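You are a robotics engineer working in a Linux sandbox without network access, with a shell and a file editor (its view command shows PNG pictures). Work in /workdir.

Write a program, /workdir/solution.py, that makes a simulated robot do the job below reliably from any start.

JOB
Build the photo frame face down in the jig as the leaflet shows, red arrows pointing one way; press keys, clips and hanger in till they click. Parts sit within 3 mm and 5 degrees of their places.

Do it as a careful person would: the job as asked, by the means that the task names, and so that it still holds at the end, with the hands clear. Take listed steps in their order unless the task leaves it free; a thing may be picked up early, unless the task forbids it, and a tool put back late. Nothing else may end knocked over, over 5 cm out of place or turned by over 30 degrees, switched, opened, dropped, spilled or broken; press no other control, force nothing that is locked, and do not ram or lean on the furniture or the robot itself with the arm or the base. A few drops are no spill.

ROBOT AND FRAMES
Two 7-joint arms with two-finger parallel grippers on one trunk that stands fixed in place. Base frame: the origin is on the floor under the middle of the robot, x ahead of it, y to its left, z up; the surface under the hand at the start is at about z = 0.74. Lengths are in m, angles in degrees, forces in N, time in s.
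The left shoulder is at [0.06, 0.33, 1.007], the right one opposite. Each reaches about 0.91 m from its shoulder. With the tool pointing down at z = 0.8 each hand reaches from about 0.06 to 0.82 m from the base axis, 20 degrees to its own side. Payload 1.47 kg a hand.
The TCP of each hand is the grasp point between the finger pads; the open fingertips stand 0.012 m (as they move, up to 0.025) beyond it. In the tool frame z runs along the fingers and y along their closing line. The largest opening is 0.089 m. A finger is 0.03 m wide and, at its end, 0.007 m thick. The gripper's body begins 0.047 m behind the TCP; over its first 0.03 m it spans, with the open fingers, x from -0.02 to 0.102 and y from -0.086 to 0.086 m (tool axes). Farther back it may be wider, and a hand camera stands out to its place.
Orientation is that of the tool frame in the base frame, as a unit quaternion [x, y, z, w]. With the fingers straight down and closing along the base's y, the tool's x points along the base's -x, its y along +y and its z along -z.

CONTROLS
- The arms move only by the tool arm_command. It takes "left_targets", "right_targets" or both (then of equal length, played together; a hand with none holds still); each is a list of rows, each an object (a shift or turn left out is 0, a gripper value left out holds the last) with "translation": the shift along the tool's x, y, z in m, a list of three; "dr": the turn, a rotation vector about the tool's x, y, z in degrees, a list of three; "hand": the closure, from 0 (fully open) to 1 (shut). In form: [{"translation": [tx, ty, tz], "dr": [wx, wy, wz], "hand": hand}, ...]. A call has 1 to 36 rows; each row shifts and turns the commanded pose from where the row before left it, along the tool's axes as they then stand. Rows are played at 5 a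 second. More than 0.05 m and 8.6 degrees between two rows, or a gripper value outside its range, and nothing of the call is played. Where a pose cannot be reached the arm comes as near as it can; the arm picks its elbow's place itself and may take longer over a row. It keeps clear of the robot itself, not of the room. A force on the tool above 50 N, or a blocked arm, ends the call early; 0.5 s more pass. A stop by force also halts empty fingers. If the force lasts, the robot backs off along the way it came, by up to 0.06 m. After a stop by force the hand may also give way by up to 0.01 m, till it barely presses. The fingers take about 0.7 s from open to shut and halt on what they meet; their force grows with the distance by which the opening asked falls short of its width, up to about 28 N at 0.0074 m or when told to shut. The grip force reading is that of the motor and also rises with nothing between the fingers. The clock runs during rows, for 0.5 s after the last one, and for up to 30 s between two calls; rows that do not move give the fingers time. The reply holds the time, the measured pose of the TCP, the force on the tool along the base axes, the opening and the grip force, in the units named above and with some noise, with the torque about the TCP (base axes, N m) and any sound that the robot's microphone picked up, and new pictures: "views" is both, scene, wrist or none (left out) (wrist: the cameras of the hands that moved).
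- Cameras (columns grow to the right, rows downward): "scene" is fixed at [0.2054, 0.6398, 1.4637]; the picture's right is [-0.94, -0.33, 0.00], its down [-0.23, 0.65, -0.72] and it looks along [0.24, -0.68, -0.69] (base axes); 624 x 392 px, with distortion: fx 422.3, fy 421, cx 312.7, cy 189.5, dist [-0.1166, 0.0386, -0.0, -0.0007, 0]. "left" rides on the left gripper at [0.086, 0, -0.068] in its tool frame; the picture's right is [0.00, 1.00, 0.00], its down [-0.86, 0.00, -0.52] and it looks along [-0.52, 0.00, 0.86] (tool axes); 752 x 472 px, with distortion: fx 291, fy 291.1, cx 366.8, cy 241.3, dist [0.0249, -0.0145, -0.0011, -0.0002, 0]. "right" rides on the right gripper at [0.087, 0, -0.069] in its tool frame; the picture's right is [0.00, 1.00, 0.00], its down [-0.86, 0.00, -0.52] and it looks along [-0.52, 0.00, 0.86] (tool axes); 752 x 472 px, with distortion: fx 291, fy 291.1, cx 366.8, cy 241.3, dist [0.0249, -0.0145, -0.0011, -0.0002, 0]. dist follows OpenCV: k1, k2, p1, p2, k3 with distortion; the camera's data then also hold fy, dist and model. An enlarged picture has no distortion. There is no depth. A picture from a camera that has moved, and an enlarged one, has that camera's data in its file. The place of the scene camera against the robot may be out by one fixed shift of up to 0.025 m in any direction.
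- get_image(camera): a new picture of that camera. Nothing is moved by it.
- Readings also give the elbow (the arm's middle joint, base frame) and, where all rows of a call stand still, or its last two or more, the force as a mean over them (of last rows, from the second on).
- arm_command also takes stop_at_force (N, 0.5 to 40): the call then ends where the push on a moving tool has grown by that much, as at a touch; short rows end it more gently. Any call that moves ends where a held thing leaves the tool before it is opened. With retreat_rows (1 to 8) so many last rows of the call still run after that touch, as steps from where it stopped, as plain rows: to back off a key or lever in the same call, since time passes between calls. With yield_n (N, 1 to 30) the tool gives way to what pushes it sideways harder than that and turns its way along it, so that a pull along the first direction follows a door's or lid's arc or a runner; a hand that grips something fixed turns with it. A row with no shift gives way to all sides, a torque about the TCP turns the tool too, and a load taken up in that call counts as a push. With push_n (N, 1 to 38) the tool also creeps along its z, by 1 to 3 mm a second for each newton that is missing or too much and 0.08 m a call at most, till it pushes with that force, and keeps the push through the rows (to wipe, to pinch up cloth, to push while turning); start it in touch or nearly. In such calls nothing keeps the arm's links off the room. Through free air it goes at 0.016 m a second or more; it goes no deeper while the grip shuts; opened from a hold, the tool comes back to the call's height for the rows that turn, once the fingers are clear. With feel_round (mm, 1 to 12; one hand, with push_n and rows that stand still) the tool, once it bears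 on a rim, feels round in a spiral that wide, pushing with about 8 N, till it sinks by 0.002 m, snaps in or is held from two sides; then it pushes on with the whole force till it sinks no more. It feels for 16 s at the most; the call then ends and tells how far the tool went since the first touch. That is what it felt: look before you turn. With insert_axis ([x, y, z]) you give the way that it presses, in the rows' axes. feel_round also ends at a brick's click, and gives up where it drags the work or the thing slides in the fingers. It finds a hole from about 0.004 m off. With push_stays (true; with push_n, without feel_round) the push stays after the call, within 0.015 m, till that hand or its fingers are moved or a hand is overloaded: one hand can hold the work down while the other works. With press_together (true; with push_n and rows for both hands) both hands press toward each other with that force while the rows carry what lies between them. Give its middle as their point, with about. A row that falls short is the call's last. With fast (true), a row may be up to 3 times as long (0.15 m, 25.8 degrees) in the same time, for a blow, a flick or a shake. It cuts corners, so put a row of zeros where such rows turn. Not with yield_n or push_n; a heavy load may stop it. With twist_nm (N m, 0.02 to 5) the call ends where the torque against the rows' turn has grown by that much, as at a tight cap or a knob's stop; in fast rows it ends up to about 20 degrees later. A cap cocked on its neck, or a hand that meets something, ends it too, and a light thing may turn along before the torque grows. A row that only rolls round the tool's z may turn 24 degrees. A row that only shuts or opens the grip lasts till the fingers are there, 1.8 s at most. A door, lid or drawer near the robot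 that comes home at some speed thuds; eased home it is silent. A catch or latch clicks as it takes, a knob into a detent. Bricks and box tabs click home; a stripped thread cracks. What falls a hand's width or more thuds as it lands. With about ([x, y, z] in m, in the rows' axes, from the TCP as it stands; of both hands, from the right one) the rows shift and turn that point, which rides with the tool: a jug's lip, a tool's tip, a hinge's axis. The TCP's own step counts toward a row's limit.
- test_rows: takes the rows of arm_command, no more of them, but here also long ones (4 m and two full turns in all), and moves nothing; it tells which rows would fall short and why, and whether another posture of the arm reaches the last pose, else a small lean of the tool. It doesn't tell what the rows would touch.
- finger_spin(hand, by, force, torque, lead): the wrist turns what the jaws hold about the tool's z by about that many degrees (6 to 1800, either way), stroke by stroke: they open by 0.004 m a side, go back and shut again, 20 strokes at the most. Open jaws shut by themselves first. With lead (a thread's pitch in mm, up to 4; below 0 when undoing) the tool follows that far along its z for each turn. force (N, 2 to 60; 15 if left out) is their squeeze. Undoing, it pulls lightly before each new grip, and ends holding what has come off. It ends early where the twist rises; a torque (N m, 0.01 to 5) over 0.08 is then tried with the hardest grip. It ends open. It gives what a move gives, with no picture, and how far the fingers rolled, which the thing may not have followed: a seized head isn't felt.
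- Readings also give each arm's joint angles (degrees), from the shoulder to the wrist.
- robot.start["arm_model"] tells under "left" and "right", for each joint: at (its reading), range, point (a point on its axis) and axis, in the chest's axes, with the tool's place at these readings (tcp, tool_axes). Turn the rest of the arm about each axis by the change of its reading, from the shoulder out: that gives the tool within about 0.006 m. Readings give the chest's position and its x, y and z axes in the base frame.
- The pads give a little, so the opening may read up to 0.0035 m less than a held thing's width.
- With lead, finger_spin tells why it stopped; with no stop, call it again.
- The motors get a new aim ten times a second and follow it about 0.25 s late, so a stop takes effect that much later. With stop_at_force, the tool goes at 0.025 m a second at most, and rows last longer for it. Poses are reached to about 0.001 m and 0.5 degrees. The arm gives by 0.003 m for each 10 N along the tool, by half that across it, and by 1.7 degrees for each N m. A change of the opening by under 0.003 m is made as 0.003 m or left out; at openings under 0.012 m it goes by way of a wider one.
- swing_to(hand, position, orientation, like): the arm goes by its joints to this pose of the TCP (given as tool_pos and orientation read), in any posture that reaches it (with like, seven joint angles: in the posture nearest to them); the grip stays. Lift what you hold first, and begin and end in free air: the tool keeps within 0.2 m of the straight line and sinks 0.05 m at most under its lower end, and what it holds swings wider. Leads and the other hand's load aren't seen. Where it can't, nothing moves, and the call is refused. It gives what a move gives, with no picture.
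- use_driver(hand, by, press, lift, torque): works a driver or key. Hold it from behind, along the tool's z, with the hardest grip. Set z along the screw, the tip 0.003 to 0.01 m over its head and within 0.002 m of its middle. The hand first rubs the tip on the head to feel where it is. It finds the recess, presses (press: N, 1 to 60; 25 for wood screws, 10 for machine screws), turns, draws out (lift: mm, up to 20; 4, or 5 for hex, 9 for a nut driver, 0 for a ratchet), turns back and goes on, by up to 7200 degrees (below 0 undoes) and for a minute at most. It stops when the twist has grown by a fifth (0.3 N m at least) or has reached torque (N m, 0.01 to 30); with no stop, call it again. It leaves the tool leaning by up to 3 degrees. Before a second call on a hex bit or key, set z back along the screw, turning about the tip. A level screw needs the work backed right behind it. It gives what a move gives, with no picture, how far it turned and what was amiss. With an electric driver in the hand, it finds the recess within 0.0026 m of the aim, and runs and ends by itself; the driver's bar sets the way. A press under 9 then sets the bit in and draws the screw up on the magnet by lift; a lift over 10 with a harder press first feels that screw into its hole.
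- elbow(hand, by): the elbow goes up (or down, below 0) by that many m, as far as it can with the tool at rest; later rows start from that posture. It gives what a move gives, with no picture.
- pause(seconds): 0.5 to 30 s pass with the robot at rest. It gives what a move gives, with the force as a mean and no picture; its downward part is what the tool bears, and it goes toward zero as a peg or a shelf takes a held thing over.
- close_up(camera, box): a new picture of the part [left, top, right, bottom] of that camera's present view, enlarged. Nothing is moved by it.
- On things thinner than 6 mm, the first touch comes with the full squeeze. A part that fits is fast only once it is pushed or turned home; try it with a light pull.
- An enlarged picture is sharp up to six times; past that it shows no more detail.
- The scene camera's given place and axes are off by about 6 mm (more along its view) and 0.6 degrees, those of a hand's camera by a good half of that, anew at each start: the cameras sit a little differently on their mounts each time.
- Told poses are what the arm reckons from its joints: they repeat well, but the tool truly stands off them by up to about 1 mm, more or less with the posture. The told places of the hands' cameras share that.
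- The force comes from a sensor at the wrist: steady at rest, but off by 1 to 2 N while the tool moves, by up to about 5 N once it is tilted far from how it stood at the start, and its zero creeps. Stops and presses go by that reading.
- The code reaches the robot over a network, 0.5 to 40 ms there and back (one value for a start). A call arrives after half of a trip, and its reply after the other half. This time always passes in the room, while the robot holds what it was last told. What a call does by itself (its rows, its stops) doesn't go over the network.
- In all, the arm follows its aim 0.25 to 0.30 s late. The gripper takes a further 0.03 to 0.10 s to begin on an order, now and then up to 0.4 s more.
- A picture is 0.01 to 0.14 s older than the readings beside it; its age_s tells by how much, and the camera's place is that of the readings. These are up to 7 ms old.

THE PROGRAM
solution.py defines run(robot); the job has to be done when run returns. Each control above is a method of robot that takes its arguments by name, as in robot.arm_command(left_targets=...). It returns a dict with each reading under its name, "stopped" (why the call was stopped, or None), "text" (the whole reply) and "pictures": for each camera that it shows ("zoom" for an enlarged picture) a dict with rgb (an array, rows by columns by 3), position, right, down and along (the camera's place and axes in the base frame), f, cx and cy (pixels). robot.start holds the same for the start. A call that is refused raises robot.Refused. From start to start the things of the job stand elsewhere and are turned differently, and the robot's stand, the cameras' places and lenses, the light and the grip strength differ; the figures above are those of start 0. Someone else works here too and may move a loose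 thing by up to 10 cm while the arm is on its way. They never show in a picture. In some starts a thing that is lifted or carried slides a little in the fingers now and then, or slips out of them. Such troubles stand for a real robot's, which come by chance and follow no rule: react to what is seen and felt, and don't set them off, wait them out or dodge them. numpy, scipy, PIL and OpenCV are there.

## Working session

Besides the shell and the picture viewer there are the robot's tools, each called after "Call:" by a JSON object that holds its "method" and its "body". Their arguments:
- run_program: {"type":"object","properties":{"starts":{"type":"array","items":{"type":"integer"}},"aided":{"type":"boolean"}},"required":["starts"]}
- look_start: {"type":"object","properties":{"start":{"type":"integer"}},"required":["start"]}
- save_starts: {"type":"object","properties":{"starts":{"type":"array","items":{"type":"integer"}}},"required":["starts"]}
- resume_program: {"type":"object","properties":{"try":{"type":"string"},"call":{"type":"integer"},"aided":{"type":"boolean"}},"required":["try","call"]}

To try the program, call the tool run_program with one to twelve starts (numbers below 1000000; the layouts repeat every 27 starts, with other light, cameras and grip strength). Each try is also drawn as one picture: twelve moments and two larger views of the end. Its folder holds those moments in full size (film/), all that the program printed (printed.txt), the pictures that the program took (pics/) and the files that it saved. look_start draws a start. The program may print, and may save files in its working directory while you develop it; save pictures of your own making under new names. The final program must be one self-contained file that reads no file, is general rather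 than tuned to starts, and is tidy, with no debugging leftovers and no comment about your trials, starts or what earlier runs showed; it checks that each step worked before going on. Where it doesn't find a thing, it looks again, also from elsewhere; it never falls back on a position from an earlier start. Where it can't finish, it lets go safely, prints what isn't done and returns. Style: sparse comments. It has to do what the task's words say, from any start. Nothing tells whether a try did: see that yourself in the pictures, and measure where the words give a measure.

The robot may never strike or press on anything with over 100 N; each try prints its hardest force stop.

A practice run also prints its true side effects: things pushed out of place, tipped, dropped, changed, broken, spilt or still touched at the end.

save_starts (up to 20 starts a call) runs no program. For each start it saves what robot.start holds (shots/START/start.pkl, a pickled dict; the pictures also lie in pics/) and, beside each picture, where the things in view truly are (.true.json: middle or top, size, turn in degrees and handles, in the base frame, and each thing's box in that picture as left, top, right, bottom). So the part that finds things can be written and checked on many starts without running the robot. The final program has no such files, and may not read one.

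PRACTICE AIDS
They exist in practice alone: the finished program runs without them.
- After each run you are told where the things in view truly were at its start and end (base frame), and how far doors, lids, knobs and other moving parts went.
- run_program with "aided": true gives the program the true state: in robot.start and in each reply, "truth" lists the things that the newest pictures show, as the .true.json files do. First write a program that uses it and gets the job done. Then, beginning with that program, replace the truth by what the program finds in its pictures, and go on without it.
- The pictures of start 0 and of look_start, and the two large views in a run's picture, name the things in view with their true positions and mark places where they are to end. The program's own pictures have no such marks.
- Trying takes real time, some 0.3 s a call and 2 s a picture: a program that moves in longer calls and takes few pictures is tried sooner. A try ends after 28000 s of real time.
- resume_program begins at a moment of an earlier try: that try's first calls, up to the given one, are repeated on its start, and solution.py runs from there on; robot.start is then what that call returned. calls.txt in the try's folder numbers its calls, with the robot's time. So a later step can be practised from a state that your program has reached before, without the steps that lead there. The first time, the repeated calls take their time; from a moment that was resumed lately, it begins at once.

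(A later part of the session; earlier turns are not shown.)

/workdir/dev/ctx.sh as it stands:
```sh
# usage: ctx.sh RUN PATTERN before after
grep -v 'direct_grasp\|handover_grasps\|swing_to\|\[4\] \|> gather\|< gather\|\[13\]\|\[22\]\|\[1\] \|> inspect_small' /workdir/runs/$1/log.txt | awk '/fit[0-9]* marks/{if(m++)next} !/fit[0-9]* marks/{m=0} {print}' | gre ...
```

```bash
cd /workdir && sed -n 140,330p src/g_bench.py; cat dev/tap.py
```

```text
            for view in views:
                view.blockers.drop("fixtures")
            yaws = heading(self.J[:, 0]) + np.arange(-4, 5)
            T = flat_search(views[0], self.J[2, 3] + 0.01, oblong(*JIG_PLATE), yaws, warmth, 1, 0.002)[0]
            self.J, score = fit(JIG_EDGES, views, raised(T, -0.01), (3, 3, 3, 0.05, 0.05, 1), (3, 3, 2, 2, 2), within=1)
            if score < 0.6:
                raise Failed("the jig's corners are not to be seen")
            self.jig_by[arm] = self.J
            self.fence(foot)
            self.use(arm)
        self.located = True
        if before is not None:
            self.follow_board(self.J @ inv(before))

    def follow_board(self, motion):
        """What lies on the board has moved along with it."""
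        for part in self.loose:
            if part.centre[2] > self.J[2, 3] and norm(apply(motion, part.centre) - part.centre) > 0.003:
                part.T = motion @ part.T
                self.room.put(part, part.T, part.kind.boxes)

    # ---- views

    def close_views(self, P, span, distance, count, arm=None, facing=EZ):
        """Up to count views of the point P from well apart, all by one arm."""
        around = P + np.vstack([arc(span / 6, count=6, span=(0, 300)) @ np.eye(2, 3), [0, 0, 0]])
        for looker in [arm] if arm else self.arms_for(P):
            if arm is None:
                self.use(looker)
            toward = heading(looker.shoulder - P)
            sights = [-EZ] + [sight_from(toward + a, tilt) for tilt in (35, 15, 50)
                              for a in (45, -45, 0, 90, -90, 135, -135, 180)]
            blockers = looker.blockers()
            sights.sort(key=lambda s: blockers.hide(P - s * distance, around).sum() // 2 + 2 * (s @ facing > -0.4))
            views, used = [], []
            for sight in sights:
                apart = all(sight @ other < 0.89 for other in used)
                if len(views) < count and apart and looker.vantage(P, sight, distance):
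                    used.append(sight)
                    views.append(looker.zoom(P, span))
            if len(views) > 1:
                return views
        return []

    def sweep(self, near, tilt):
        """Views that together show the whole bench, beginning round the point near."""
        x, y = np.meshgrid(np.arange(-215, 230, 20), np.arange(-500, 501, 20))
        cells = apply(self.J, np.column_stack([x.ravel(), y.ravel(), np.full(x.size, 4)]) * MM)
        cells = cells[self.room.only("leaflet").distance(cells) > 0.01]
        P = near
        while len(cells):
            first = cells[norm(cells - near).argmin()]
            P = cells[norm(cells - first) < 0.2].mean(0) if P is None else P
            seen = norm(cells - first) < 0.03
            for arm in self.arms_for(P):
                self.use(arm)
                toward = heading(arm.shoulder - P) + 2 * tilt
                if any(arm.vantage(P, sight_from(toward, t), 0.34) for t in (abs(tilt), 15, 30)):
                    view = arm.zoom(P, 0.27)
                    margins = 14 * arc(1, count=4, span=(0, 270))
                    seen |= view.shows(view.project(cells)[:, None] + margins).all(1)
                    yield view
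                    break
            cells, P = cells[~seen], None

    # ---- finding parts

    def landing(self, ray):
        """The point of the falling ray that is a small part's half height over the first top that it meets."""
        tops = self.room.without(*[part for part in self.loose if part.kind in (*SMALL, GLASS)])
        return ray[np.argmax(np.r_[tops.distance(ray[:-1] - EZ * 0.005) < 0, True])]

    def small_leads(self, view):
        """Places in the view where a small part not yet known may lie: (score, point, shade)."""
        known = [part for part in self.loose if part.kind not in SHEETS] + self.placed(SMALL)
        taken = cv2.dilate(view.mask(self.room.only(*known, "leaflet").corners()), disc(5))
        bars, leads = view.mask([apply(self.J, P) for P in BARS]), []
        for shade in ("dark", "brass"):
            for score, uv in spots(view, self.J[2, 3], shade):
                P = self.landing(np.array([view.on_level(uv, self.J[2, 3] + z) for z in FALL]))
                x, y, _ = apply(inv(self.J), P) / MM
                in_slot = min(norm(apply(self.J @ T, EZ * 0.008) - P) for _, T in KEY_PLACES) < 0.011
                if -228 < x < 300 and abs(y) < 560 and not sample(taken, uv):
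                    doubtful = in_slot or x < -221 or y > 475 or sample(bars, uv)
                    leads.append((score * (0.3 if doubtful else 1) * (1.4 if shade == "brass" else 1), P, shade))
        return leads

    def inspect_small(self, P, shade):
        """Look closely at a place; remembers and gives the part that lies there, if any."""
        views = self.close_views(P, 0.048 if shade == "dark" else 0.075, 0.18, 3)
        if not views:
            return None
        sighting, best = Sighting(views, P, shade), (None, 0, None)
        for resting in (True, False):
            for kind in SMALL:
                if kind.shade == shade:
                    best = best_of([best, (*sighting.best(kind, resting), kind)])
            if not 0.35 < best[1] < 0.8:
                break
        T, score, kind = best
        if score < 0.68 or not self.plausible(kind, T):
            self.dismissed.append(P)
            return None
        return self.remember(kind, T)

    def follow_up(self, leads, least, enough=lambda: False):
        """Inspect the leads that score at least so much, the best first; gives the others."""
        def weight(lead):
            return lead[0] * 0.5 ** sum(norm(lead[1] - P) < 0.012 for P in self.dismissed)
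        rest, visited = [], []
        for lead in sorted(leads, key=weight, reverse=True):
            _, P, shade = lead
            if self.room.only(*self.loose).distance(P[None])[0] > 0.005 and all(norm(P - Q) > 0.01 for Q in visited):
                if weight(lead) < least or enough():
                    rest.append(lead)
                else:
                    visited.append(P)
                    self.inspect_small(P, shade)
        return rest

    def inspect_flat(self, P, kinds, guess=None, again=True):
        """Look closely for rails or a sheet round P; once more, from over it, at one that is half seen."""
        views = self.close_views(P, 0.24 if kinds is RAILS else 0.2, 0.3, 2)
        if not views:
            return
        found = [] if guess is None else [(score, kinds[0], T) for T, score in [fit_flat(kinds[0], views, guess)]]
        if not found or found[0][0] < 0.75:
            found = flat_poses(views, kinds, self.J[2, 3])
        for score, kind, T in found:
            middle = apply(T, kind.middle)
            others = self.room.only(*self.loose, *self.placed(kinds))
            if score < 0.6 or others.distance(middle[None])[0] < 0.002:
                continue
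            if score < (0.88 if kind in RAILS else 0.75):
                if again and norm(middle - P) > 0.025:
                    self.inspect_flat(middle, kinds, again=False)
                return
            if kind in (PHOTO, BACK):
                mark = np.array([kind.arrow * MM, 0, kind.size[2]])
                T = next((S for S in (T, T @ at(yaw=180))
                          if any(shows_arrow(view, apply(S, mark), 0.006) for view in views)), None)
            if T is not None and self.plausible(kind, T):
                self.remember(kind, T)
                again = False

    def inspect_fallen(self, P, kind, again=True):
        """Look closely round P for a rail that may lie anyhow; once more at one that is half seen."""
        views, best = self.close_views(P, 0.26, 0.3, 2), (pose(None, P), 0)
        leads = flat_poses(views[:1], (kind,), self.J[2, 3]) if views else []
        for (_, _, lead), overturned in itertools.product(leads, (False, True)):
            if best[1] < 0.92:
                x, y, _ = apply(inv(self.J), lead[:3, 3]) / MM
                floor = self.J[2, 3] - (0 if -150 < x < 120 and abs(y) < 400 else MAT_THICKNESS * MM)
                T, score = fit_fallen(kind, views, lead, floor, overturned)
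                T = raised(T, np.clip(-self.room.distance(apply(T, kind.skin)).min(), 0, 0.002))
                best = best_of([best, (T, score * self.plausible(kind, T))])
        T, score = best
        if score > 0.88:
            self.remember(kind, T)
        elif again and score > 0.6 and norm((T[:3, 3] - P)[:2]) > 0.015:
            self.inspect_fallen(apply(T, kind.middle), kind, False)

    def gather(self, kind, count, near):
        """Look, round the point near first, till count loose parts of the kind are known or all is seen."""
        def enough():
            return len(self.known(kind)) >= count
        for tilt in (0, 25, -25):
            if enough() or (tilt and self.known(kind)):
                return
            weak, visited = [], []
            for view in self.sweep(near, tilt):
                if kind in SMALL:
                    weak += self.follow_up(self.small_leads(view), 0.28)
                    self.surveys.append(view)
                else:
                    kinds = RAILS if kind in RAILS else (kind,)
                    for score, k, T in flat_poses([view], kinds, self.J[2, 3]):
                        P, before = apply(T, k.middle), len(self.loose)
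                        unknown = self.room.without("ground", "fixtures").distance(P[None])[0] > 0.004
                        if score > 0.6 and unknown and all(norm(P - Q) > 0.04 for Q in visited) and not enough():
                            visited.append(P)
                            self.inspect_flat(P, kinds)
                            if kind in RAILS and len(self.loose) == before and (tilt or score > 0.75):
                                self.inspect_fallen(P, kind)
                if enough():
                    return
            self.follow_up([lead for lead in weak if lead[2] == kind.shade], 0.08, enough)
import pickle,time,traceback,builtins
np.set_printoptions(precision=2,suppress=True,linewidth=200)
LOG=open('log.txt','w');DATA=[];TRUE={};FITS=[];B=[None];CAP=[3800];DEPTH=[0];T0=time.time()
def log(*a): print(' '*DEPTH[0]+' '.join(map(str,a)),file=LOG,flush=True)
def print(*a,**k):
    builtins.print(*a,**k)
    if 'file' not in k: log('!!!',*a)
NAMES={'key':'bow tie key','clip':'back clip','hanger':'toothed brass hanger','long rail':'long frame rail','short rail':'short frame rail','glass':'small glass pane','photo':'mounted photo','back':'photo back'}
class Tap:
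    n=0;pics=0;t=0;push=None
    def __init__(s,r): s.r=r
    def __getattr__(s,k):
        f=getattr(s.r,k)
        if k in('start','Refused'): return f
        def g(**a):
            if Tap.t>CAP[0]: raise RuntimeError('practice time cap')
            o=f(**a);Tap.n+=1;Tap.t=o.get('time',Tap.t)
            if k in('get_image','close_up'): Tap.pics+=1;TRUE[Tap.pics-1]=o.get('truth')
            t=[l for l in o['text'].split('\n') if not any(l.startswith(k) for k in('left_','right_','chest','time','left joints','right joints','stops so far'))]
            h='left' if 'left_targets' in a or a.get('hand')=='left' else 'right'
            if Tap.push is not None: Tap.push.append(o[h+'_wrist_force'])
            x={q:a[q] for q in('stop_at_force','push_n','feel_round') if q in a}
            if k=='swing_to' or (x or t) and k=='arm_command' or k=='pause' and any('heard' in l for l in t):
                log('#',Tap.n,h[0],k if k!='arm_command' else '',list(x.values()),np.array(o[h+'_tool_pos'])*1000,o[h+'_wrist_force'],o[h+'_finger_gap'],'|'.join(t).split('; the commanded')[0][:230])
            return o
        return g
_vo=Arm.view_of
def view_of(self,pic):
    v=_vo(self,pic);v.index=Tap.pics-1;v.arm=self.name;v.call=Tap.n
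    DATA.append(dict(index=v.index,arm=self.name,call=Tap.n,C=v.C,tool=v.tool,reading=self.T,told=camera_pose(pic),gap=self.gap,other=(self.other.T,self.other.gap),room={str(k):b for k,b in self.room.named.items()},pic={k:pic.get(k) for k in('f','fy','cx','cy','dist') if pic.get(k) is not None}))
    return v
Arm.view_of=view_of
def rel(P): return (apply(inv(B[0].J),P)*1000).round() if B[0] and B[0].J is not None else P
def terr(kind,T):
    l=[t for t in TRUE.get(Tap.pics-1) or [] if t['name']==NAMES[kind.name]]
    if not l: return ''
    t=min(l,key=lambda t:norm(apply(T,kind.middle)-t['centre']))
    return f"err {((apply(T,kind.middle)-t['centre'])*1000).round(1)} tilt {np.degrees(np.arccos(np.clip(T[2,2],-1,1))):.0f}/{t['tilt']} yaw {heading(T[:,0]):.0f}/{t['yaw']}"
def show(x):
    if isinstance(x,(Arm,Kind)): return x.name
    if isinstance(x,Part): return f"<{x.kind.name} {rel(x.centre)} up {x.T[2,:3]} {terr(x.kind,x.T)}>"
    if isinstance(x,Grasp): return f"<G {x.arm.name} w{x.width*1000:.1f} {x.worth:.2f} z{x.G[:3,2]} in{inv(x.G)[:3,3]*1000}>"
    if isinstance(x,Pinch): return f"<pinch {x.inward} {x.pitch} {x.flip} {x.edge*1000}>"
    if isinstance(x,View): return f"v{x.index}"
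    if isinstance(x,np.ndarray): return str(rel(x)) if x.shape==(3,) else f"T{(x[:3,3]*1000).round()}" if x.shape==(4,4) else ''
    if isinstance(x,dict): return str(len(x))
    if isinstance(x,(list,tuple)): return '['+' '.join(map(show,x))+']'
    return f'{x:.4g}' if isinstance(x,float) else str(x)
def trace(cls,*names):
    for name in names:
        def w(self,*a,_f=getattr(cls,name),_n=name,**k):
            log(f'> {_n} #{Tap.n}',*map(show,a));DEPTH[0]+=1;t=time.process_time()
            try: r=_f(self,*a,**k)
            finally: DEPTH[0]-=1
            if r is not None or time.process_time()-t>3: log(f'< {_n}',show(r),f'{time.process_time()-t:.1f}s')
            return r
        setattr(cls,name,w)
_refit=refit
def refit(model,views,T,sigma,P,frame=None,*a,**k):
    S,sc=_refit(model,views,T,sigma,P,frame,*a,**k);kind=next((k for k in RAILS+SHEETS+SMALL if k.model is model or getattr(model,"pieces",0) is k.solid.pieces or isinstance(model,Solid) and np.array_equal(model.points,k.solid.points)),None);F=np.eye(3) if frame is None else frame[:3,:3]
    FITS.append((kind.name if kind else model.segments,[v.index for v in views],[{str(k):b for k,b in v.blockers.named.items()} for v in views],T,S,sc))
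    if len(FITS)<2 or FITS[-2][1]!=FITS[-1][1] or sc>.6: log(f'fit{len(FITS)-1}',kind.name if kind else 'marks',show(views),f'{sc:.2f}',(apply(S@inv(T),P)-P)@F*1000,np.degrees(logm(S@inv(T)))@F,terr(kind,S) if kind else '')
    return S,sc
trace(Builder,*[n for n in 'locate inspect_small inspect_flat inspect_fallen gather pick hand_over set_down direct_grasp handover_grasps put_rail put_small press_key draw_key plan_pinch take_sheet put_sheet lay_down seat_sheet sweep_rail misplaced'.split() if hasattr(Builder,n)])
trace(Arm,'calibrate')
_wg=Arm.wiggle
def wiggle(self,*a):
    p=self.T[:3,3];_wg(self,*a);log('wiggle',(self.T[:3,3]-p)*1000,self.force)
Arm.wiggle=wiggle
_ph=Arm.push_home
def push_home(self,*a):
    Tap.push=[];p=self.T[:3,3];r=_ph(self,*a);l=max(Tap.push,key=lambda f:f[2],default=None);Tap.push=None;log('push',r,l,(self.T[:3,3]-p)*1000,self.force);return r
Arm.push_home=push_home
_shut=Builder.shut_on
def shut_on(self,arm,*a):
    try: _shut(self,arm,*a)
    finally: log('shut',arm.gap,arm.force)
Builder.shut_on=shut_on
_peck=Builder.peck
def peck(self,arm,T,entry):
    self.PT=T;self.PL=[]
    try: r=_peck(self,arm,T,entry)
    finally: log('pecks',arm.held.name,arm.name,len(self.PL),*self.PL)
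    return r
Builder.peck=peck
_dab=Builder.dab
def dab(self,arm,*a):
    r=_dab(self,arm,*a);self.PL.append(((arm.T-self.PT)[:3,3]*1000).round(1));return r
Builder.dab=dab
_fh=Builder.feel_heights
def feel_heights(self,*a,**k):
    r=_fh(self,*a,**k);log('heights',self.active.name,r*1000,'lean %.0f'%np.degrees(np.arccos(min(1,-self.active.T[2,2]))));return r
Builder.feel_heights=feel_heights
_init=Builder.__init__
def init(self,r): _init(self,r);B[0]=self
Builder.__init__=init
def dump(extra=None): pickle.dump((extra,DATA,TRUE),open('d.pkl','wb'));pickle.dump(FITS,open('f.pkl','wb'))
_run=run
def run(robot):
    for n in('left','right'):
        if n not in robot.start['pictures']: robot.start['pictures'][n]=Tap(robot).get_image(camera=n)['pictures'][n]
    try: _run(Tap(robot))
    except Exception: log(traceback.format_exc());builtins.print(traceback.format_exc()[-500:])
    finally: dump(B[0].J);print(f'calls {Tap.n} pics {Tap.pics} t {Tap.t:.0f} cpu {time.process_time():.0f} real {time.time()-T0:.0f}')
```

```bash
cd /workdir && bash dev/ctx.sh 052_start295 'back slipped' 14 30 | cut -c1-200; grep -l -E "the (glass|photo|back) (slipped|has slid)" runs/*/log.txt
```

```text
 # 785 r [3] [545.3 -169.6 798.9] [0.0, -0.4, 3.3] 0.0603 
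 # 794 r [2] [570.5 -107.4 795. ] [-0.4, -0.5, 0.4] 0.0603 STOP19
 # 795 r [3] [570.4 -107.2 794.7] [-0.2, -1.4, 3.9] 0.0603 
 # 804 r [2] [520.2 -54.4 795.1] [-0.3, -0.8, 0.5] 0.0603 STOP18
 # 805 r [3] [520.2 -54.4 794.7] [-0.1, -0.5, 4.1] 0.0608 
 heights right [-0.2 -0.21] lean 0
< seat_sheet True 0.2s
> put_sheet #807 <back [24. -371. 26.] up [-0. -0.01 1. ] > T[0. 0. 26.]
 > plan_pinch #807 <back [24. -371. 26.] up [-0. -0.01 1. ] > T[0. 0. 26.]
 < plan_pinch [right <pinch [1. 0. 0.] 40 1 [-76. 0. 0.]> T[0. 0. 26.] [T[450. -452. 820.] T[488. -452. 787.] T[488. -452. 939.] T[495. -81. 924.] T[495. -81. 884.] T[463. -81. 807.]]] 0.2s
 > take_sheet #807 right <back [24. -371. 26.] up [-0. -0.01 1. ] > <pinch [1. 0. 0.] 40 1 [-76. 0. 0.]> [T[450. -452. 820.] T[488. -452. 787.] T[488. -452. 939.] T[495. -81. 924.] T[495. -81. 884.] T
 fit159 back [v110 v111] 0.99 [0.75 0.37 0.13] [0.14 -0.08 -0.13] 
 # 817 r [3.5] [489.7 -451.8 787.4] [-0.7, -0.6, 0.9] 0.0181 
 # 822 r [] [494.1 -180.4 908.1] [-0.6, -0.2, -0.1] 0.0 stopped in row 14 (right hand): the held thing left the tool
!!! Looking again: the back slipped out.
> inspect_flat #823 [25. -370. 27.] [back] T[571. -451. 773.]
 > inspect_flat #836 [-4. -155. 18.] [back]
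> put_sheet #843 <back [-4. -154. 18.] up [-0.03 -0.29 0.96] > T[0. 0. 26.]
 > plan_pinch #843 <back [-4. -154. 18.] up [-0.03 -0.29 0.96] > T[0. 0. 26.]
 < plan_pinch [right <pinch [0. 1. 0.] 40 1 [-0. -51. 0.]> T[0. 0. 26.] [T[551. -313. 837.] T[547. -286. 795.] T[547. -286. 897.] T[545. -118. 892.] T[545. -118. 852.] T[545. -138. 806.]]] 0.3s
 > take_sheet #843 right <back [-4. -154. 18.] up [-0.03 -0.29 0.96] > <pinch [0. 1. 0.] 40 1 [-0. -51. 0.]> [T[551. -313. 837.] T[547. -286. 795.] T[547. -286. 897.] T[545. -118. 892.] T[545. -118. 8
 fit160 back [v117 v118] 0.99 [-0.31 0.51 -0.03] [0.05 0.06 -0.11] 
 # 855 r [3.5] [547.3 -284.9 795.8] [0.0, -0.2, -0.3] 0.0188 
 fit161 back [v119 v120] 0.76 [-0.19 6.13 -3. ] [-2. 0.21 0.36] 
 fit164 back [v119 v120] 0.78 [0.1 2.01 -3. ] [-2. 0.66 -0.82] 
 fit166 marks [v119 v120] 0.98 [-0.64 0.02 0.48] [0. -0. -0.08] 
 > lay_down #869 right <pinch [0. 1. 0.] 40 1 [-0. -51. 0.]> T[545. -81. 775.] 0.7785
 # 875 r [1.5] [572. -146.3 852.6] [-0.1, -0.7, 0.7] 0.0036 
> seat_sheet #880 back T[0. 0. 26.]
 # 885 r [2] [545.8 -169. 798.9] [-0.2, -0.2, 0.3] 0.0601 STOP18
 # 886 r [3] [545.7 -169.2 798.9] [-0.1, -0.1, 3.4] 0.0601 
 # 892 r [2] [570.8 -107.2 798.6] [-0.2, -0.3, 0.6] 0.0601 STOP17
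 # 893 r [3] [570.6 -106.7 798.4] [0.2, -0.3, 3.5] 0.0601 
 # 899 r [2] [520.4 -55.1 798.5] [-0.2, -0.1, 0.4] 0.0601 STOP18
 # 900 r [3] [520.1 -55.2 798.3] [0.0, -0.1, 4.3] 0.0601 
 heights right [0. -0.11] lean 0
< seat_sheet True 0.2s
 < inspect_small <clip [-100. -289. 4.] up [-0.96 -0.07 -0.28] > 1.5s
 < inspect_small <clip [-189. -372. -4.] up [-0.96 -0.08 -0.28] > 1.4s
 < inspect_small <clip [-178. -262. 5.] up [-0.96 -0.07 -0.27] > 13.4s
 < inspect_small None 13.2s
 < inspect_small None 13.5s
 < inspect_small None 12.9s
 < inspect_small <clip [-211. -130. -4.] up [0.96 -0.07 -0.27] > 1.3s
> pick #979 <clip [-211. -130. -4.] up [0.96 -0.07 -0.27] > <G right w3.4 0.53 z[-0.96 0. 0.27] in[18.12 0. 20.92]>
runs/052_start295/log.txt
```

```bash
cd /workdir && cat src/i_build.py
```

```text
# ---------------------------------------------------------------- building the frame

ENTRY = {KEY: 0.012, CLIP: 0.007, HANGER: 0.003}
SUNK = {KEY: 0.0035, CLIP: 0.0038, HANGER: 0.00085}
PECKS = {KEY: 2, CLIP: 8, HANGER: 8}
PINCH_DEPTH = 0.011
RIM = 0.03


def on_edge(P, side, lean, gap):
    """The tool's pose, its camera toward the heading side, with the fingertips' lower edge at the point P."""
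    return pose(downward(side) @ turn(EY, lean), P) @ pose(None, [HALF_FINGER * np.sign(lean), 0, -fingertip(gap)])


class Pinch:
    """Fingers pitched down over and under a sheet's edge, which lies toward -inward in the sheet's frame."""

    def __init__(self, kind, inward, along, pitch, flip):
        self.inward, self.pitch, self.flip, self.thickness = inward, pitch, flip, kind.size[2]
        self.hinge = np.cross(EZ, inward)
        self.length, self.width = abs(inward @ kind.size), abs(self.hinge @ kind.size)
        self.far = inward * self.length / 2
        self.edge = self.hinge * along - self.far
        a = np.radians(pitch)
        self.opening = 0.002 + (self.thickness + 0.002 + PINCH_DEPTH * np.sin(a)) / np.cos(a)
        self.open = self.tool(pitch, self.opening, 0.002)
        self.shut = self.tool(0, self.thickness, 0)

    def tool(self, pitch, gap, play):
        R = turn(self.hinge, pitch)
        ahead, up = R @ self.inward, R @ EZ
        place = self.edge + up * (gap / 2 - play) - ahead * (fingertip(gap) - PINCH_DEPTH)
        return pose(axes(self.flip * up, ahead), place)

    def propped(self, S, pitch):
        """The sheet at S, with the held edge raised about the far one."""
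        return S @ shifted(turned(np.eye(4), turn(self.hinge, pitch), self.far), -self.inward * 0.002)

    def entering(self, S, rim, sense):
        """The propped sheet's way into the rebate: it starts turned, so that its corners clear the sides."""
        end, inward = self.propped(S, self.pitch), S[:3, :3] @ self.inward
        pivot = apply(end, self.far) - inward * (rim - S[2, 3]) / 2 / np.tan(np.radians(self.pitch))
        return [shifted(turned(end, expm(EZ * a), pivot), -inward * (self.width / 2 * abs(np.sin(a)) + 0.003))
                for a in np.linspace(sense * np.arccos(1 - 0.0065 / self.width), 0, 12)] + [end]

    def lowering(self, S, G, rim):
        """Tool poses and openings that let the held edge down on the lower pad, till that is just over rim."""
        a, start = np.radians(self.pitch), self.propped(S, self.pitch)
        edge, along = apply(inv(G), self.edge), self.hinge @ G[:3, :3]
        depth = fingertip(self.thickness) - edge[2] + edge[0] * along[2] / along[0]
        last = np.degrees(np.arcsin((rim + 0.001 - S[2, 3] + depth * np.sin(a) + 0.007 * np.cos(a)) / self.length))
        poses, gaps = [], []
        for pitch in np.linspace(self.pitch, last, 24):
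            bend = np.radians(self.pitch - pitch)
            gaps.append(depth * np.tan(bend) + self.thickness / np.cos(bend) + 0.004)
            way = apply(self.propped(S, pitch), self.edge) - apply(start, self.edge)
            way += start[:3, 2] * (gaps[-1] - self.thickness) / 2
            poses.append(backed(shifted(start @ G, way), fingertip(gaps[-1]) - fingertip(self.thickness)))
        return poses, gaps


class Builder(Hands):
    """pending, once a part has been let go at its place, is what is left to do to get it home."""

    def __init__(self, robot):
        super().__init__(robot)
        self.stocked, self.unpressed, self.pending = False, {}, None
        self.troubles = (Failed, robot.Refused, ValueError, cv2.error)

    def jig_in(self, views, marks, J, P):
        """The jig's pose, about J, as the marks round the point P show it in the views; and their support."""
        about, model = pose(J[:3, :3], P), Wire(marks.segments - apply(inv(J), P))
        sigma = (1, 1, 0.9, 0.05, 0.05, 0.8 if marks is BACK_MARKS else 0.3)
        fits = [refit(model, views, T, sigma, P, widest=1.4) for T in around(about, 0.0016)]
        seen, score = max(fits, key=lambda f: f[1] - 10 * norm(f[0][:3, 3] - P))
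        return seen @ inv(about) @ J, score

    def sight_jig(self, arm, T, P, gap=None, marks=FRAME_EDGES, height=0.03, span=0.06):
        """Hover over the pose T and give the jig's pose as seen round the point P, both in the jig's frame."""
        T, P = self.J @ T, apply(self.J, [*P[:2], RIM])
        views = self.two_views(arm, arm.aloft(T, EZ, gap or arm.gap, height), [T], gap, P, span)
        for view in views:
            view.blockers = view.blockers.only("own", "held", *self.placed(RAILS if marks is JIG_EDGES else [CLIP]))
        J, score = self.jig_in(views, marks, self.J, P)
        if arm.held is not None:
            self.look_in_hand(arm)
        if score < 0.5:
            self.located = False
            raise Failed("the work in the jig does not look as it should")
        return J

    def sight_place(self, arm, place, *how):
        """The tool's pose that puts the held part in its place, as this hand's camera sees both."""
        J = self.sight_jig(arm, place @ inv(arm.in_hand), place[:3, 3], None, *how)
        return J @ place @ inv(arm.in_hand)

    # ---- rails

    def put_rail(self, arm, place):
        """Come down a little outside the mitres of the neighbours, then between the jig's corners."""
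        T = self.sight_place(arm, place, JIG_EDGES, 0.04, 0.4)
        outward = (self.J @ place)[:3, 1]
        above = shifted(T, EZ * 0.024 + outward * 0.002)
        arm.follow([above], step=0.012)
        arm.settle(above)
        for way in (-EZ * 0.011, -EZ * 0.002 - outward * 0.0021, -EZ * 0.016):
            if arm.touch(way, 5):
                break
        for radius in (0.0012, 0.0018, 0.0024):
            if 0.002 < arm.T[2, 3] - T[2, 3] < 0.022:
                arm.ease()
                arm.wiggle(radius)
                arm.touch(raised(T, -0.005)[:3, 3] - arm.aim[:3, 3], 6)
        arm.ease()
        arm.check_hold()
        seated = arm.T[2, 3] - T[2, 3] < 0.0025
        if seated:
            self.pending = lambda: True
            self.let_go(arm)
        else:
            arm.withdraw(EZ * 0.02)
        self.rise(arm)
        return seated

    # ---- keys, clips and hanger

    def dab(self, arm, T, depth):
        """Come down on the pose T till something is met, at most depth under it; gives the sideways drift."""
        above = raised(T, 0.003)
        arm.follow([raised(arm.aim, max(above[2, 3] - arm.aim[2, 3], 0)), above], step=0.01)
        arm.settle(above, 0.0003)
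        start = arm.T
        arm.touch(-EZ * (0.003 + depth), 4, 0.0007)
        arm.check_hold()
        return (arm.T - start)[:2, 3]

    def peck(self, arm, T, entry):
        """Set the part down again and again, each time where its hole most likely is; tells whether it went in."""
        spots = np.array(list(itertools.product(np.arange(-15, 16) * 0.0002, repeat=2)))
        sight = (T @ arm.in_hand - arm.T @ arm.true_mount)[:3, 3]
        mouth, centre, drift, misses = raised(T, entry), np.zeros(2), np.zeros(2), np.zeros((0, 3))

        def caught(at_spots):
            return np.exp(-(cdist(spots, at_spots) / 0.0009) ** 4)

        def sunk():
            return mouth[2, 3] - arm.T[2, 3] > SUNK[arm.held]
        if arm.held is HANGER:
            drift = self.dab(arm, shifted(mouth, -self.J[:3, 0] * 0.005), 0.005) / 2
            mouth[2, 3] = arm.T[2, 3]
        for _ in range(PECKS[arm.held]):
            odds = (1 + (norm(spots) / 0.001) ** 2) ** -2 * np.prod(1 - 0.8 * caught(misses[:, :2] - centre), 1)
            spot = centre + spots[np.argmax(odds @ caught(spots))]
            drift = (drift + self.dab(arm, shifted(mouth, [*spot - drift, 0]), entry + 0.005)) / 2
            misses = np.vstack([misses, (arm.T - mouth)[:3, 3]])
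            if not sunk():
                arm.wiggle(0.0014, 1.5)
                arm.touch(-EZ * (entry + 0.005), 4, 0.0007)
            if sunk():
                return True
            # The hole lies where the camera's line of sight meets the height that was felt.
            centre = sight[:2] / sight[2] * (misses[:, 2].max() + 0.0003)
        return False

    def put_small(self, arm, place):
        kind, clicks = arm.held, arm.clicks
        T = self.sight_place(arm, place, BACK_MARKS if kind is HANGER else FRAME_EDGES, ENTRY[kind] + 0.02)
        if self.peck(arm, T, ENTRY[kind]):
            if kind is KEY:
                arm.push(8, 4)
                arm.push(1, 5)
                self.pending = functools.partial(self.feel_key, place, clicks)
            elif arm.push_home(clicks):
                self.pending = lambda: True
        if self.pending:
            self.let_go(arm)
        else:
            arm.withdraw(EZ * 0.016)
        self.rise(arm)
        if kind is KEY and not self.pending:
            # Only a key's lower end slips readily into the slot.
            self.located = False
            self.reject_key(arm)
        return bool(self.pending)

    def touch_poses(self, points, gap=0.0, sides=None):
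        """An arm, and its poses, all turned alike, that set its fingertips on the points (in the jig's frame)."""
        for lean, arm in itertools.product((0, 8, 16, 24), self.arms_for(apply(self.J, points[0]))):
            places = apply(self.jig_by[arm], points)
            outward = heading(places[0] - arm.shoulder)
            for side in sorted(sides or [outward], key=lambda a: abs(wrap(a - outward))):
                poses = [on_edge(P, side, lean, gap) for P in places]
                if arm.posture_for([raised(T, dz) for T in poses for dz in (0.04, -0.01)]) is not None:
                    self.use(arm)
                    return arm, poses
        raise NoWay("no arm reaches a place on the frame")

    def feel_down(self, arm, T, gap=0.0):
        arm.travel(arm.aloft(T, EZ, gap), [T], gap)
        arm.follow([raised(T, 0.012)], gap, still=2)
        arm.settle(raised(T, 0.012), 0.0007)
        arm.touch(-EZ * 0.025, 2, 0.0008)

    def feel_heights(self, points, gap=0.0, sides=None):
        """How much higher than expected the work stands at each further point, measured from the first."""
        arm, poses = self.touch_poses(points, gap, sides)
        heights = []
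        for T in poses:
            self.feel_down(arm, T, gap)
            arm.push(3, 4)
            heights.append(arm.T[2, 3] - T[2, 3])
            arm.withdraw(EZ * 0.012)
            self.rise(arm)
        return np.array(heights[1:]) - heights[0]

    def feel_key(self, place, clicks):
        """A key's ends look alike. The right way up it rests on its catch; the wrong way up it sinks flush."""
        top = np.array([*place[:2, 3], RIM])
        proud, = self.feel_heights([top - EX * 0.034 * np.sign(top[0]), top])
        if self.active.clicks > clicks:
            return True
        if proud < 0.0005:
            return self.draw_key(place)
        self.unpressed[name_of(place)] = place
        return True

    def press_key(self, place):
        clicks = self.active.clicks
        arm, (T,) = self.touch_poses([[*place[:2, 3], RIM]])
        for _ in range(2):
            if arm.clicks == clicks:
                self.feel_down(arm, T)
                if arm.push_home(clicks):
                    del self.unpressed[name_of(place)]
                arm.withdraw(EZ * 0.016)
                self.rise(arm)
        if arm.clicks == clicks:
            del self.unpressed[name_of(place)], self.home[name_of(place)]
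            self.pending = functools.partial(self.draw_key, place)
            raise Failed("the key does not click")

    def draw_key(self, place):
        """One hand raises the short rail and the key on it; the other takes the key by the half that stands out."""
        drawer = self.arms[int(place[1, 3] < 0)]
        holder, out, lift = drawer.other, place[:3, 0] * np.sign(place[1, 0]) * drawer.side, 0.008
        middle = np.array([place[0, 3], 0.02 * holder.side, RIM - 0.0068])
        hold = on_edge(middle, 90 * holder.side, -32, 0.03)
        for lean in (-0.1, -4, -8):
            draw = on_edge(np.array([*place[:2, 3], RIM + 0.0012]) + out * 0.033, heading(out), lean, KEY.size[1])
            if drawer.posture_for([self.J @ draw, raised(self.J @ draw, 0.04)]) is not None:
                break
        lift -= 0.00025 * lean
        self.use(holder)
        self.close_in(holder, self.sight_jig(holder, hold, middle, 0.036, span=0.12) @ hold)
        self.shut_on(holder, SHORT_RAIL, 0.03)
        self.J, down = self.jig_by[drawer], holder.aim
        J = self.sight_jig(drawer, draw, place[:3, 3], 0.016)
        try:
            holder.touch(EZ * lift, 12, 0.0005)
            self.close_in(drawer, J @ draw)
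            for _ in range(2):
                drawer.set_gap(0, 4)
                if drawer.gap < 0.005:
                    drawer.set_gap(0.016)
                    holder.touch(EZ * 0.004, 12, 0.0005)
            self.last_seen, self.pending = apply(J, place[:3, 3]), None
            self.shut_on(drawer, KEY, KEY.size[1])
            self.pending = functools.partial(self.draw_key, place)
        finally:
            holder.touch(raised(down, -0.003)[:3, 3] - holder.aim[:3, 3], 10, 0.0005)
        drawer.held, drawer.in_hand = KEY, inv(draw) @ raised(place, lift)
        drawer.follow([raised(drawer.aim, 0.007)], step=0.001)
        drawer.check_hold()
        self.pending = None
        self.rise(drawer)
        holder.ease()
        self.let_go(holder)
        self.rise(holder)
        self.reject_key(drawer)

    def reject_key(self, arm):
        """Lay the held key down, and remember it as lying upside down."""
        self.set_down(arm)
        self.inverted_key = self.last_seen
        self.inspect_small(self.last_seen, KEY.shade)
        raise Failed("the key was the wrong way up")

    # ---- glass, photo and back

    def plan_pinch(self, part, place):
        """The arm, the pinch, the place (for the glass maybe turned round) and the tool's way with the sheet."""
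        kind, others, options = part.kind, self.room.without(part), []
        for inward, flip, along in itertools.product((EX, -EX, EY, -EY), (1, -1), (0, 0.018, -0.018)):
            for pitch in (40, 48, 56, 62):
                pinch = Pinch(kind, inward, along, pitch, flip)
                T = part.T @ pinch.open
                room = min(hand_room(others, backed(T, d), pinch.opening) for d in (0, 0.01, 0.02))
                for arm, twin in itertools.product(self.arms, kind.twins) if room > 0.0012 else ():
                    averted = max(0, arm.side * (twin[:3, :3] @ inward)[1])
                    cost = arm.reluctance(T) + 0.03 * pitch + 10 * abs(along) + 0.6 * averted - 200 * min(room, 0.003)
                    options.append((cost, arm, pinch, place @ twin))
                if room > 0.003:
                    break
        best = (np.inf,)
        for cost, arm, pinch, goal in sorted(options, key=lambda option: option[0]):
            T = part.T @ pinch.open
            lowering, gaps = pinch.lowering(self.J @ goal, pinch.shut, self.J[2, 3] + RIM)
            if cost > best[0] or hand_room(others, lowering[-1], gaps[-1]) < 0:
                continue
            try:
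                there = [arm.aloft(T, -T[:3, 2], pinch.opening, 0.05), T, raised(T, pinch.length)]
            except NoWay:
                continue
            here = [raised(lowering[0], 0.04), lowering[0], lowering[-1]]
            postures = [arm.posture_for(there), arm.posture_for(here[::-1])]
            if all(q is not None and arm.links_clear(q) for q in postures):
                way = there + sweep(there[-1], here[0])[1:-1] + here
                in_one = arm.posture_for(way) is not None
                cost += sum(map(arm.strain, postures)) + (0 if in_one else 0.7)
                best = min(best, (cost, arm, pinch, goal, way if in_one else there), key=lambda option: option[0])
        if len(best) == 1:
            raise Failed(f"no way to take the {kind.name}")
        return best[1:]

    def take_sheet(self, arm, part, pinch, way):
        kind = part.kind
        self.use(arm)
        self.forget(part)
        views = self.two_views(arm, way[0], way[1:], pinch.opening, apply(part.T, pinch.edge), 0.25)
        seen, score = refit(kind.model, views, part.T, (1.5, 1.5, 0.7, 0.3, 0.3, 0.6), part.centre)
        if score < 0.6:
            raise Failed(f"the {kind.name} is not where it was")
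        self.close_in(arm, seen @ pinch.open)
        arm.set_gap(0, 4)
        arm.held, arm.in_hand = kind, inv(pinch.shut)
        arm.check_hold()
        arm.follow([arm.aloft(arm.aim, EZ, pinch.thickness)], step=0.006)
        arm.check_hold()

    def watch_sheet(self, arm):
        """Let the other hand's camera measure how the held sheet hangs; gives the jig's pose to go with that."""
        kind, watcher = arm.held, arm.other
        J = self.jig_by[watcher]
        expected = J @ inv(self.J) @ arm.T @ arm.in_hand
        views = self.close_views(expected[:3, 3] - EZ * 0.03, 0.27, 0.32, 2, watcher, expected[:3, 2])
        self.park(watcher)
        arm.check_hold()
        if not views:
            return self.J

        def fits(starts):
            return [refit(kind.model, views, T, (4, 4, 1.5, 1, 1, 4), T[:3, 3], T, 5) for T in starts]
        found = fits(turned(expected, turn(expected[:3, 2], swing), arm.T[:3, 3]) for swing in (0, 8, -8))
        if max(score for _, score in found) < 0.8:
            facing = copy.copy(views[0])
            facing.C = inv(expected) @ facing.C
            found += fits(expected @ T for T in flat_search(facing, 0, kind.rim, range(-45, 46, 3), None, 2, 0.003))
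        seen, score = best_of(found)
        if score < 0.6:
            return self.J
        arm.in_hand = inv(arm.T) @ self.J @ inv(J) @ seen
        for view in views:
            view.blockers = view.blockers.only("own", "hand", "links").put("sheet", seen, kind.boxes)
        frame, score = self.jig_in(views, FRAME_EDGES, J, apply(J, EZ * RIM))
        return self.J @ inv(J) @ frame if score > 0.6 else self.J

    def carry_sheet(self, arm, pinch, S, rim):
        hover = arm.aloft(pinch.propped(S, pinch.pitch) @ inv(arm.in_hand), EZ, arm.gap)
        arm.travel(hover, pinch.lowering(S, pinch.shut, rim)[0][::23], step=0.025)
        arm.rest()
        arm.check_hold()

    def lay_down(self, arm, pinch, S, rim):
        """Set the far edge down, straighten it, let the held edge down, and draw the lower finger from under it."""
        G = inv(arm.in_hand)
        for sense in (1, -1, 0):
            way = [T @ G for T in pinch.entering(S, rim, sense)]
            hover = raised(way[0], arm.aim[2, 3] - way[0][2, 3])
            q = arm.rehearse(arm.q, [arm.aim, hover], arm.gap, -0.01)
            if q is not None and arm.rehearse(q, [hover] + way[::4]) is not None:
                break
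        arm.follow([hover, raised(way[0], 0.012)], step=0.012, degrees=3)
        arm.settle(raised(way[0], 0.012))
        arm.touch(-EZ * 0.014, 1.5, 0.0006)
        arm.check_hold()
        floor = max(arm.T[2, 3] - way[0][2, 3], 0)
        arm.play([raised(T, floor + (rim - S[2, 3]) / 5) for T in way[:1] * 2 + way + way[-1:]])
        arm.held = None
        arm.play(*pinch.lowering(raised(S, floor), G, rim))
        arm.follow([shifted(arm.aim, -S[:3, :3] @ pinch.inward * 0.015)], step=0.001)
        arm.follow([backed(raised(arm.aim, 0.02), 0.02)])
        self.rise(arm)

    def put_sheet(self, part, place):
        arm, pinch, place, way = self.plan_pinch(part, place)
        self.take_sheet(arm, part, pinch, way)
        rim = self.J[2, 3] + RIM
        try:
            self.carry_sheet(arm, pinch, self.J @ place, rim)
            S = self.watch_sheet(arm) @ place
        except NoWay:
            self.carry_sheet(arm, pinch, part.T, part.T[2, 3])
            self.lay_down(arm, pinch, part.T, part.T[2, 3])
            raise
        self.last_seen = S[:3, 3]
        self.lay_down(arm, pinch, S, rim)

    def seat_sheet(self, kind, place):
        """Feel whether the sheet lies flat in the rebate; if not, sweep it off the rails."""
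        side, top = self.arms_for(self.J[:3, 3])[0].side, place[2, 3] + kind.size[2]
        points = np.array([[0, 0.088, RIM], [0.025, 0.026, top], [-0.025, -0.026, top]]) * [1, side, 1]
        for attempt in range(3):
            for _, rail in RAIL_PLACES if attempt else ():
                self.sweep_rail(rail)
            proud = self.feel_heights(points, 0.06, (90, -90))
            if proud.max() < 0.0013:
                return proud.min() > -0.65 * kind.size[2]
        return False

    def sweep_rail(self, rail):
        """Draw the spread fingertips inward just above a rail, as far as the rebate."""
        outward = heading((self.J @ rail)[:, 1])
        arm, (T,) = self.touch_poses([apply(rail, [0, 0.016, 0.02])], 0.06, (outward, outward - 180))
        self.feel_down(arm, T, 0.06)
        tips = apply(inv(self.J @ rail) @ arm.T, [[x, 0, fingertip(arm.gap)] for x in (HALF_FINGER, -HALF_FINGER)])
        arm.settle(raised(arm.T, 0.0009), 0.0003)
        arm.touch(-(self.J @ rail)[:3, 1] * (tips[:, 1].min() + 0.0125), 3, 0.0008)
        self.rise(arm)

    # ---- the leaflet's steps

    def fit_part(self, part, place):
        """One attempt to bring the part to its place."""
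        kind = part.kind
        if kind in SHEETS:
            if norm(part.T[:3, 3] - (self.J @ place)[:3, 3]) < 0.015:
                self.forget(part)
            else:
                self.put_sheet(part, place)
            self.pending = functools.partial(self.seat_sheet, kind, place)
            return
        arm = self.take(part, place)
        put = self.put_rail if kind in RAILS else self.put_small
        if arm is not None:
            self.last_seen = apply(self.J @ place, kind.middle)
            if not any(put(arm, place) for _ in range(2)):
                self.located = False
                raise Failed(f"the {kind.name} does not go in")

    def recover(self):
        """Get both hands empty and into free air."""
        for arm in sorted(self.arms, key=lambda a: a.held is not None):
            if arm.held is not None and arm.gap < 0.0009:
                x, y, _ = apply(arm.T @ arm.in_hand, arm.held.middle)
                self.last_seen, arm.held = self.landing(np.array([[x, y, self.J[2, 3] + z] for z in FALL])), None
            if self.air.distance(apply(arm.T, arm.outline(arm.gap))).min() < 0.005:
                if arm.held is None:
                    self.let_go(arm)
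                self.rise(arm)
            if arm.held is not None:
                self.set_down(arm)

    def take_stock(self):
        """Find the parts that the hands will first have to work among."""
        for kind, count in ((LONG_RAIL, 2), (SHORT_RAIL, 2), (GLASS, 1), (PHOTO, 1), (BACK, 1), (KEY, 4)):
            self.find(kind, count)
        self.stocked = True

    def find(self, kind, count):
        """The loose parts of a kind; looks first where one was last seen, else where the board holds them."""
        near, self.last_seen, before = self.last_seen, None, list(self.loose)
        parts = self.room.only(*self.loose, *self.home)
        if kind in SMALL and near is not None and parts.distance(near[None])[0] > 0.003:
            self.inspect_small(near, kind.shade)
        if kind in RAILS and near is not None:
            self.inspect_fallen(near, kind)
        if kind in SHEETS and not self.known(kind):
            self.inspect_flat(apply(self.J @ RESTS[kind], kind.middle), (kind,), self.J @ RESTS[kind])
        self.gather(kind, count, apply(self.J, STORES[kind]) if near is None else near)
        for part in self.known(kind):
            part.tumbled |= part.centre[2] < self.J[2, 3] or (near is not None and part not in before)
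        return self.known(kind)

    def fill(self, place, kind, count):
        """Fit one of the count parts of the kind that should be loose. A key lost at its slot may lie in it."""
        P = (self.J @ place)[:3, 3]
        lost_there = self.last_seen is not None and norm(self.last_seen - P) < 0.03
        parts = self.find(kind, count)
        if kind is KEY and lost_there and len(parts) < count:
            self.pending = functools.partial(self.feel_key, place, self.active.clicks)
        elif parts:
            # A fallen rail comes first, as it may lie on the others; of small parts the tumbled come last.
            part = min(parts, key=lambda p: (p.tries, p.tumbled != (kind in RAILS), norm(p.centre - P)))
            part.tries += 1
            self.fit_part(part, place)
        else:
            raise Hopeless(f"no {kind.name} is to be seen")

    def misplaced(self, items, spot=None):
        """Those of the parts that neither a look at the whole frame nor one at their spot finds in their places."""
        P = apply(self.J, spot or [0, 0, RIM])
        views = self.close_views(P, 0.24 if spot else 0.21, 0.3, 2)
        if not views:
            raise Failed("the frame cannot be looked at")
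        J, _ = self.jig_in(views, JIG_EDGES, self.J, P)
        wrong = []
        for name, (kind, place) in items.items():
            S = J @ place
            seen, score = refit(kind.model, views, S, (2, 2, 1, 1, 1, 3), S[:3, 3], S)
            if score < 0.6 or norm(seen[:3, 3] - S[:3, 3]) > 0.003 or angle(seen, S) > 5:
                wrong += [name] if spot else self.misplaced({name: (kind, place)}, [*place[:2, 3], RIM])
        return wrong

    def check_rails(self):
        """Strike off the rails that do not lie in their places; tells whether all do."""
        wrong = self.misplaced(self.home) if self.home else []
        for name in wrong:
            self.last_seen = (self.J @ self.home.pop(name)[1])[:3, 3]
            self.room.drop(name)
        return not wrong

    def advance(self, items):
        """Do the next thing for one step of the leaflet; tells whether the step is done."""
        self.recover()
        if not self.located:
            self.locate()
            if items is STEPS[0]:
                self.check_rails()
        if not self.stocked:
            self.take_stock()
        missing = [name for name in items if name not in self.home]
        if not missing:
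            for place in reversed(list(self.unpressed.values())):
                self.press_key(place)
            return items is not STEPS[0] or self.check_rails()
        kind, place = items[missing[0]]
        if self.pending is None:
            self.fill(place, kind, sum(items[name][0] is kind for name in missing))
        if self.pending is not None:
            is_home, self.pending = self.pending(), None
            if not is_home:
                raise Failed(f"the {kind.name} is not home")
            self.home[missing[0]], self.last_seen = (kind, place), None
            self.room.put(missing[0], self.J @ place, kind.boxes)
        return False

    def step(self, items):
        """Advance till the step is done, or twenty attempts in a row have brought no part home."""
        attempts, most = 0, len(self.home)
        while attempts < 20:
            try:
                if self.advance(items):
                    return
            except self.troubles as trouble:
                print(f"Looking again: {trouble}.")
            attempts, most = (0, len(self.home)) if len(self.home) > most else (attempts + 1, most)
        raise Hopeless("too many attempts failed")

    def build(self):
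        for items in STEPS:
            self.step(items)
        for name in self.misplaced({name: self.home[name] for name in self.placed((*RAILS, CLIP, HANGER))}):
            del self.home[name]

    def stand_clear(self):
        for action in (self.recover, *[functools.partial(self.park, arm) for arm in self.arms]):
            try:
                action()
            except self.troubles as trouble:
                print(f"While standing clear: {trouble}.")


def numbered(places):
    return {kind.name + (f" {i + 1}" if len(places) > 1 else ""): (kind, T) for i, (kind, T) in enumerate(places)}


STEPS = [numbered(places)
         for places in (RAIL_PLACES, KEY_PLACES, *[[p] for p in SHEET_PLACES], CLIP_PLACES, HANGER_PLACES)]


def name_of(place):
    return next(name for items in STEPS for name, (_, T) in items.items() if T is place)


def run(robot):
    builder = Builder(robot)
    try:
        builder.build()
    except (*builder.troubles, Hopeless) as trouble:
        print(f"Stopped: {trouble}.")
    builder.stand_clear()
    missing = [name for items in STEPS for name in items if name not in builder.home or name in builder.unpressed]
    print("Not done: " + ", ".join(missing) + "." if missing else "The frame is built.")
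```

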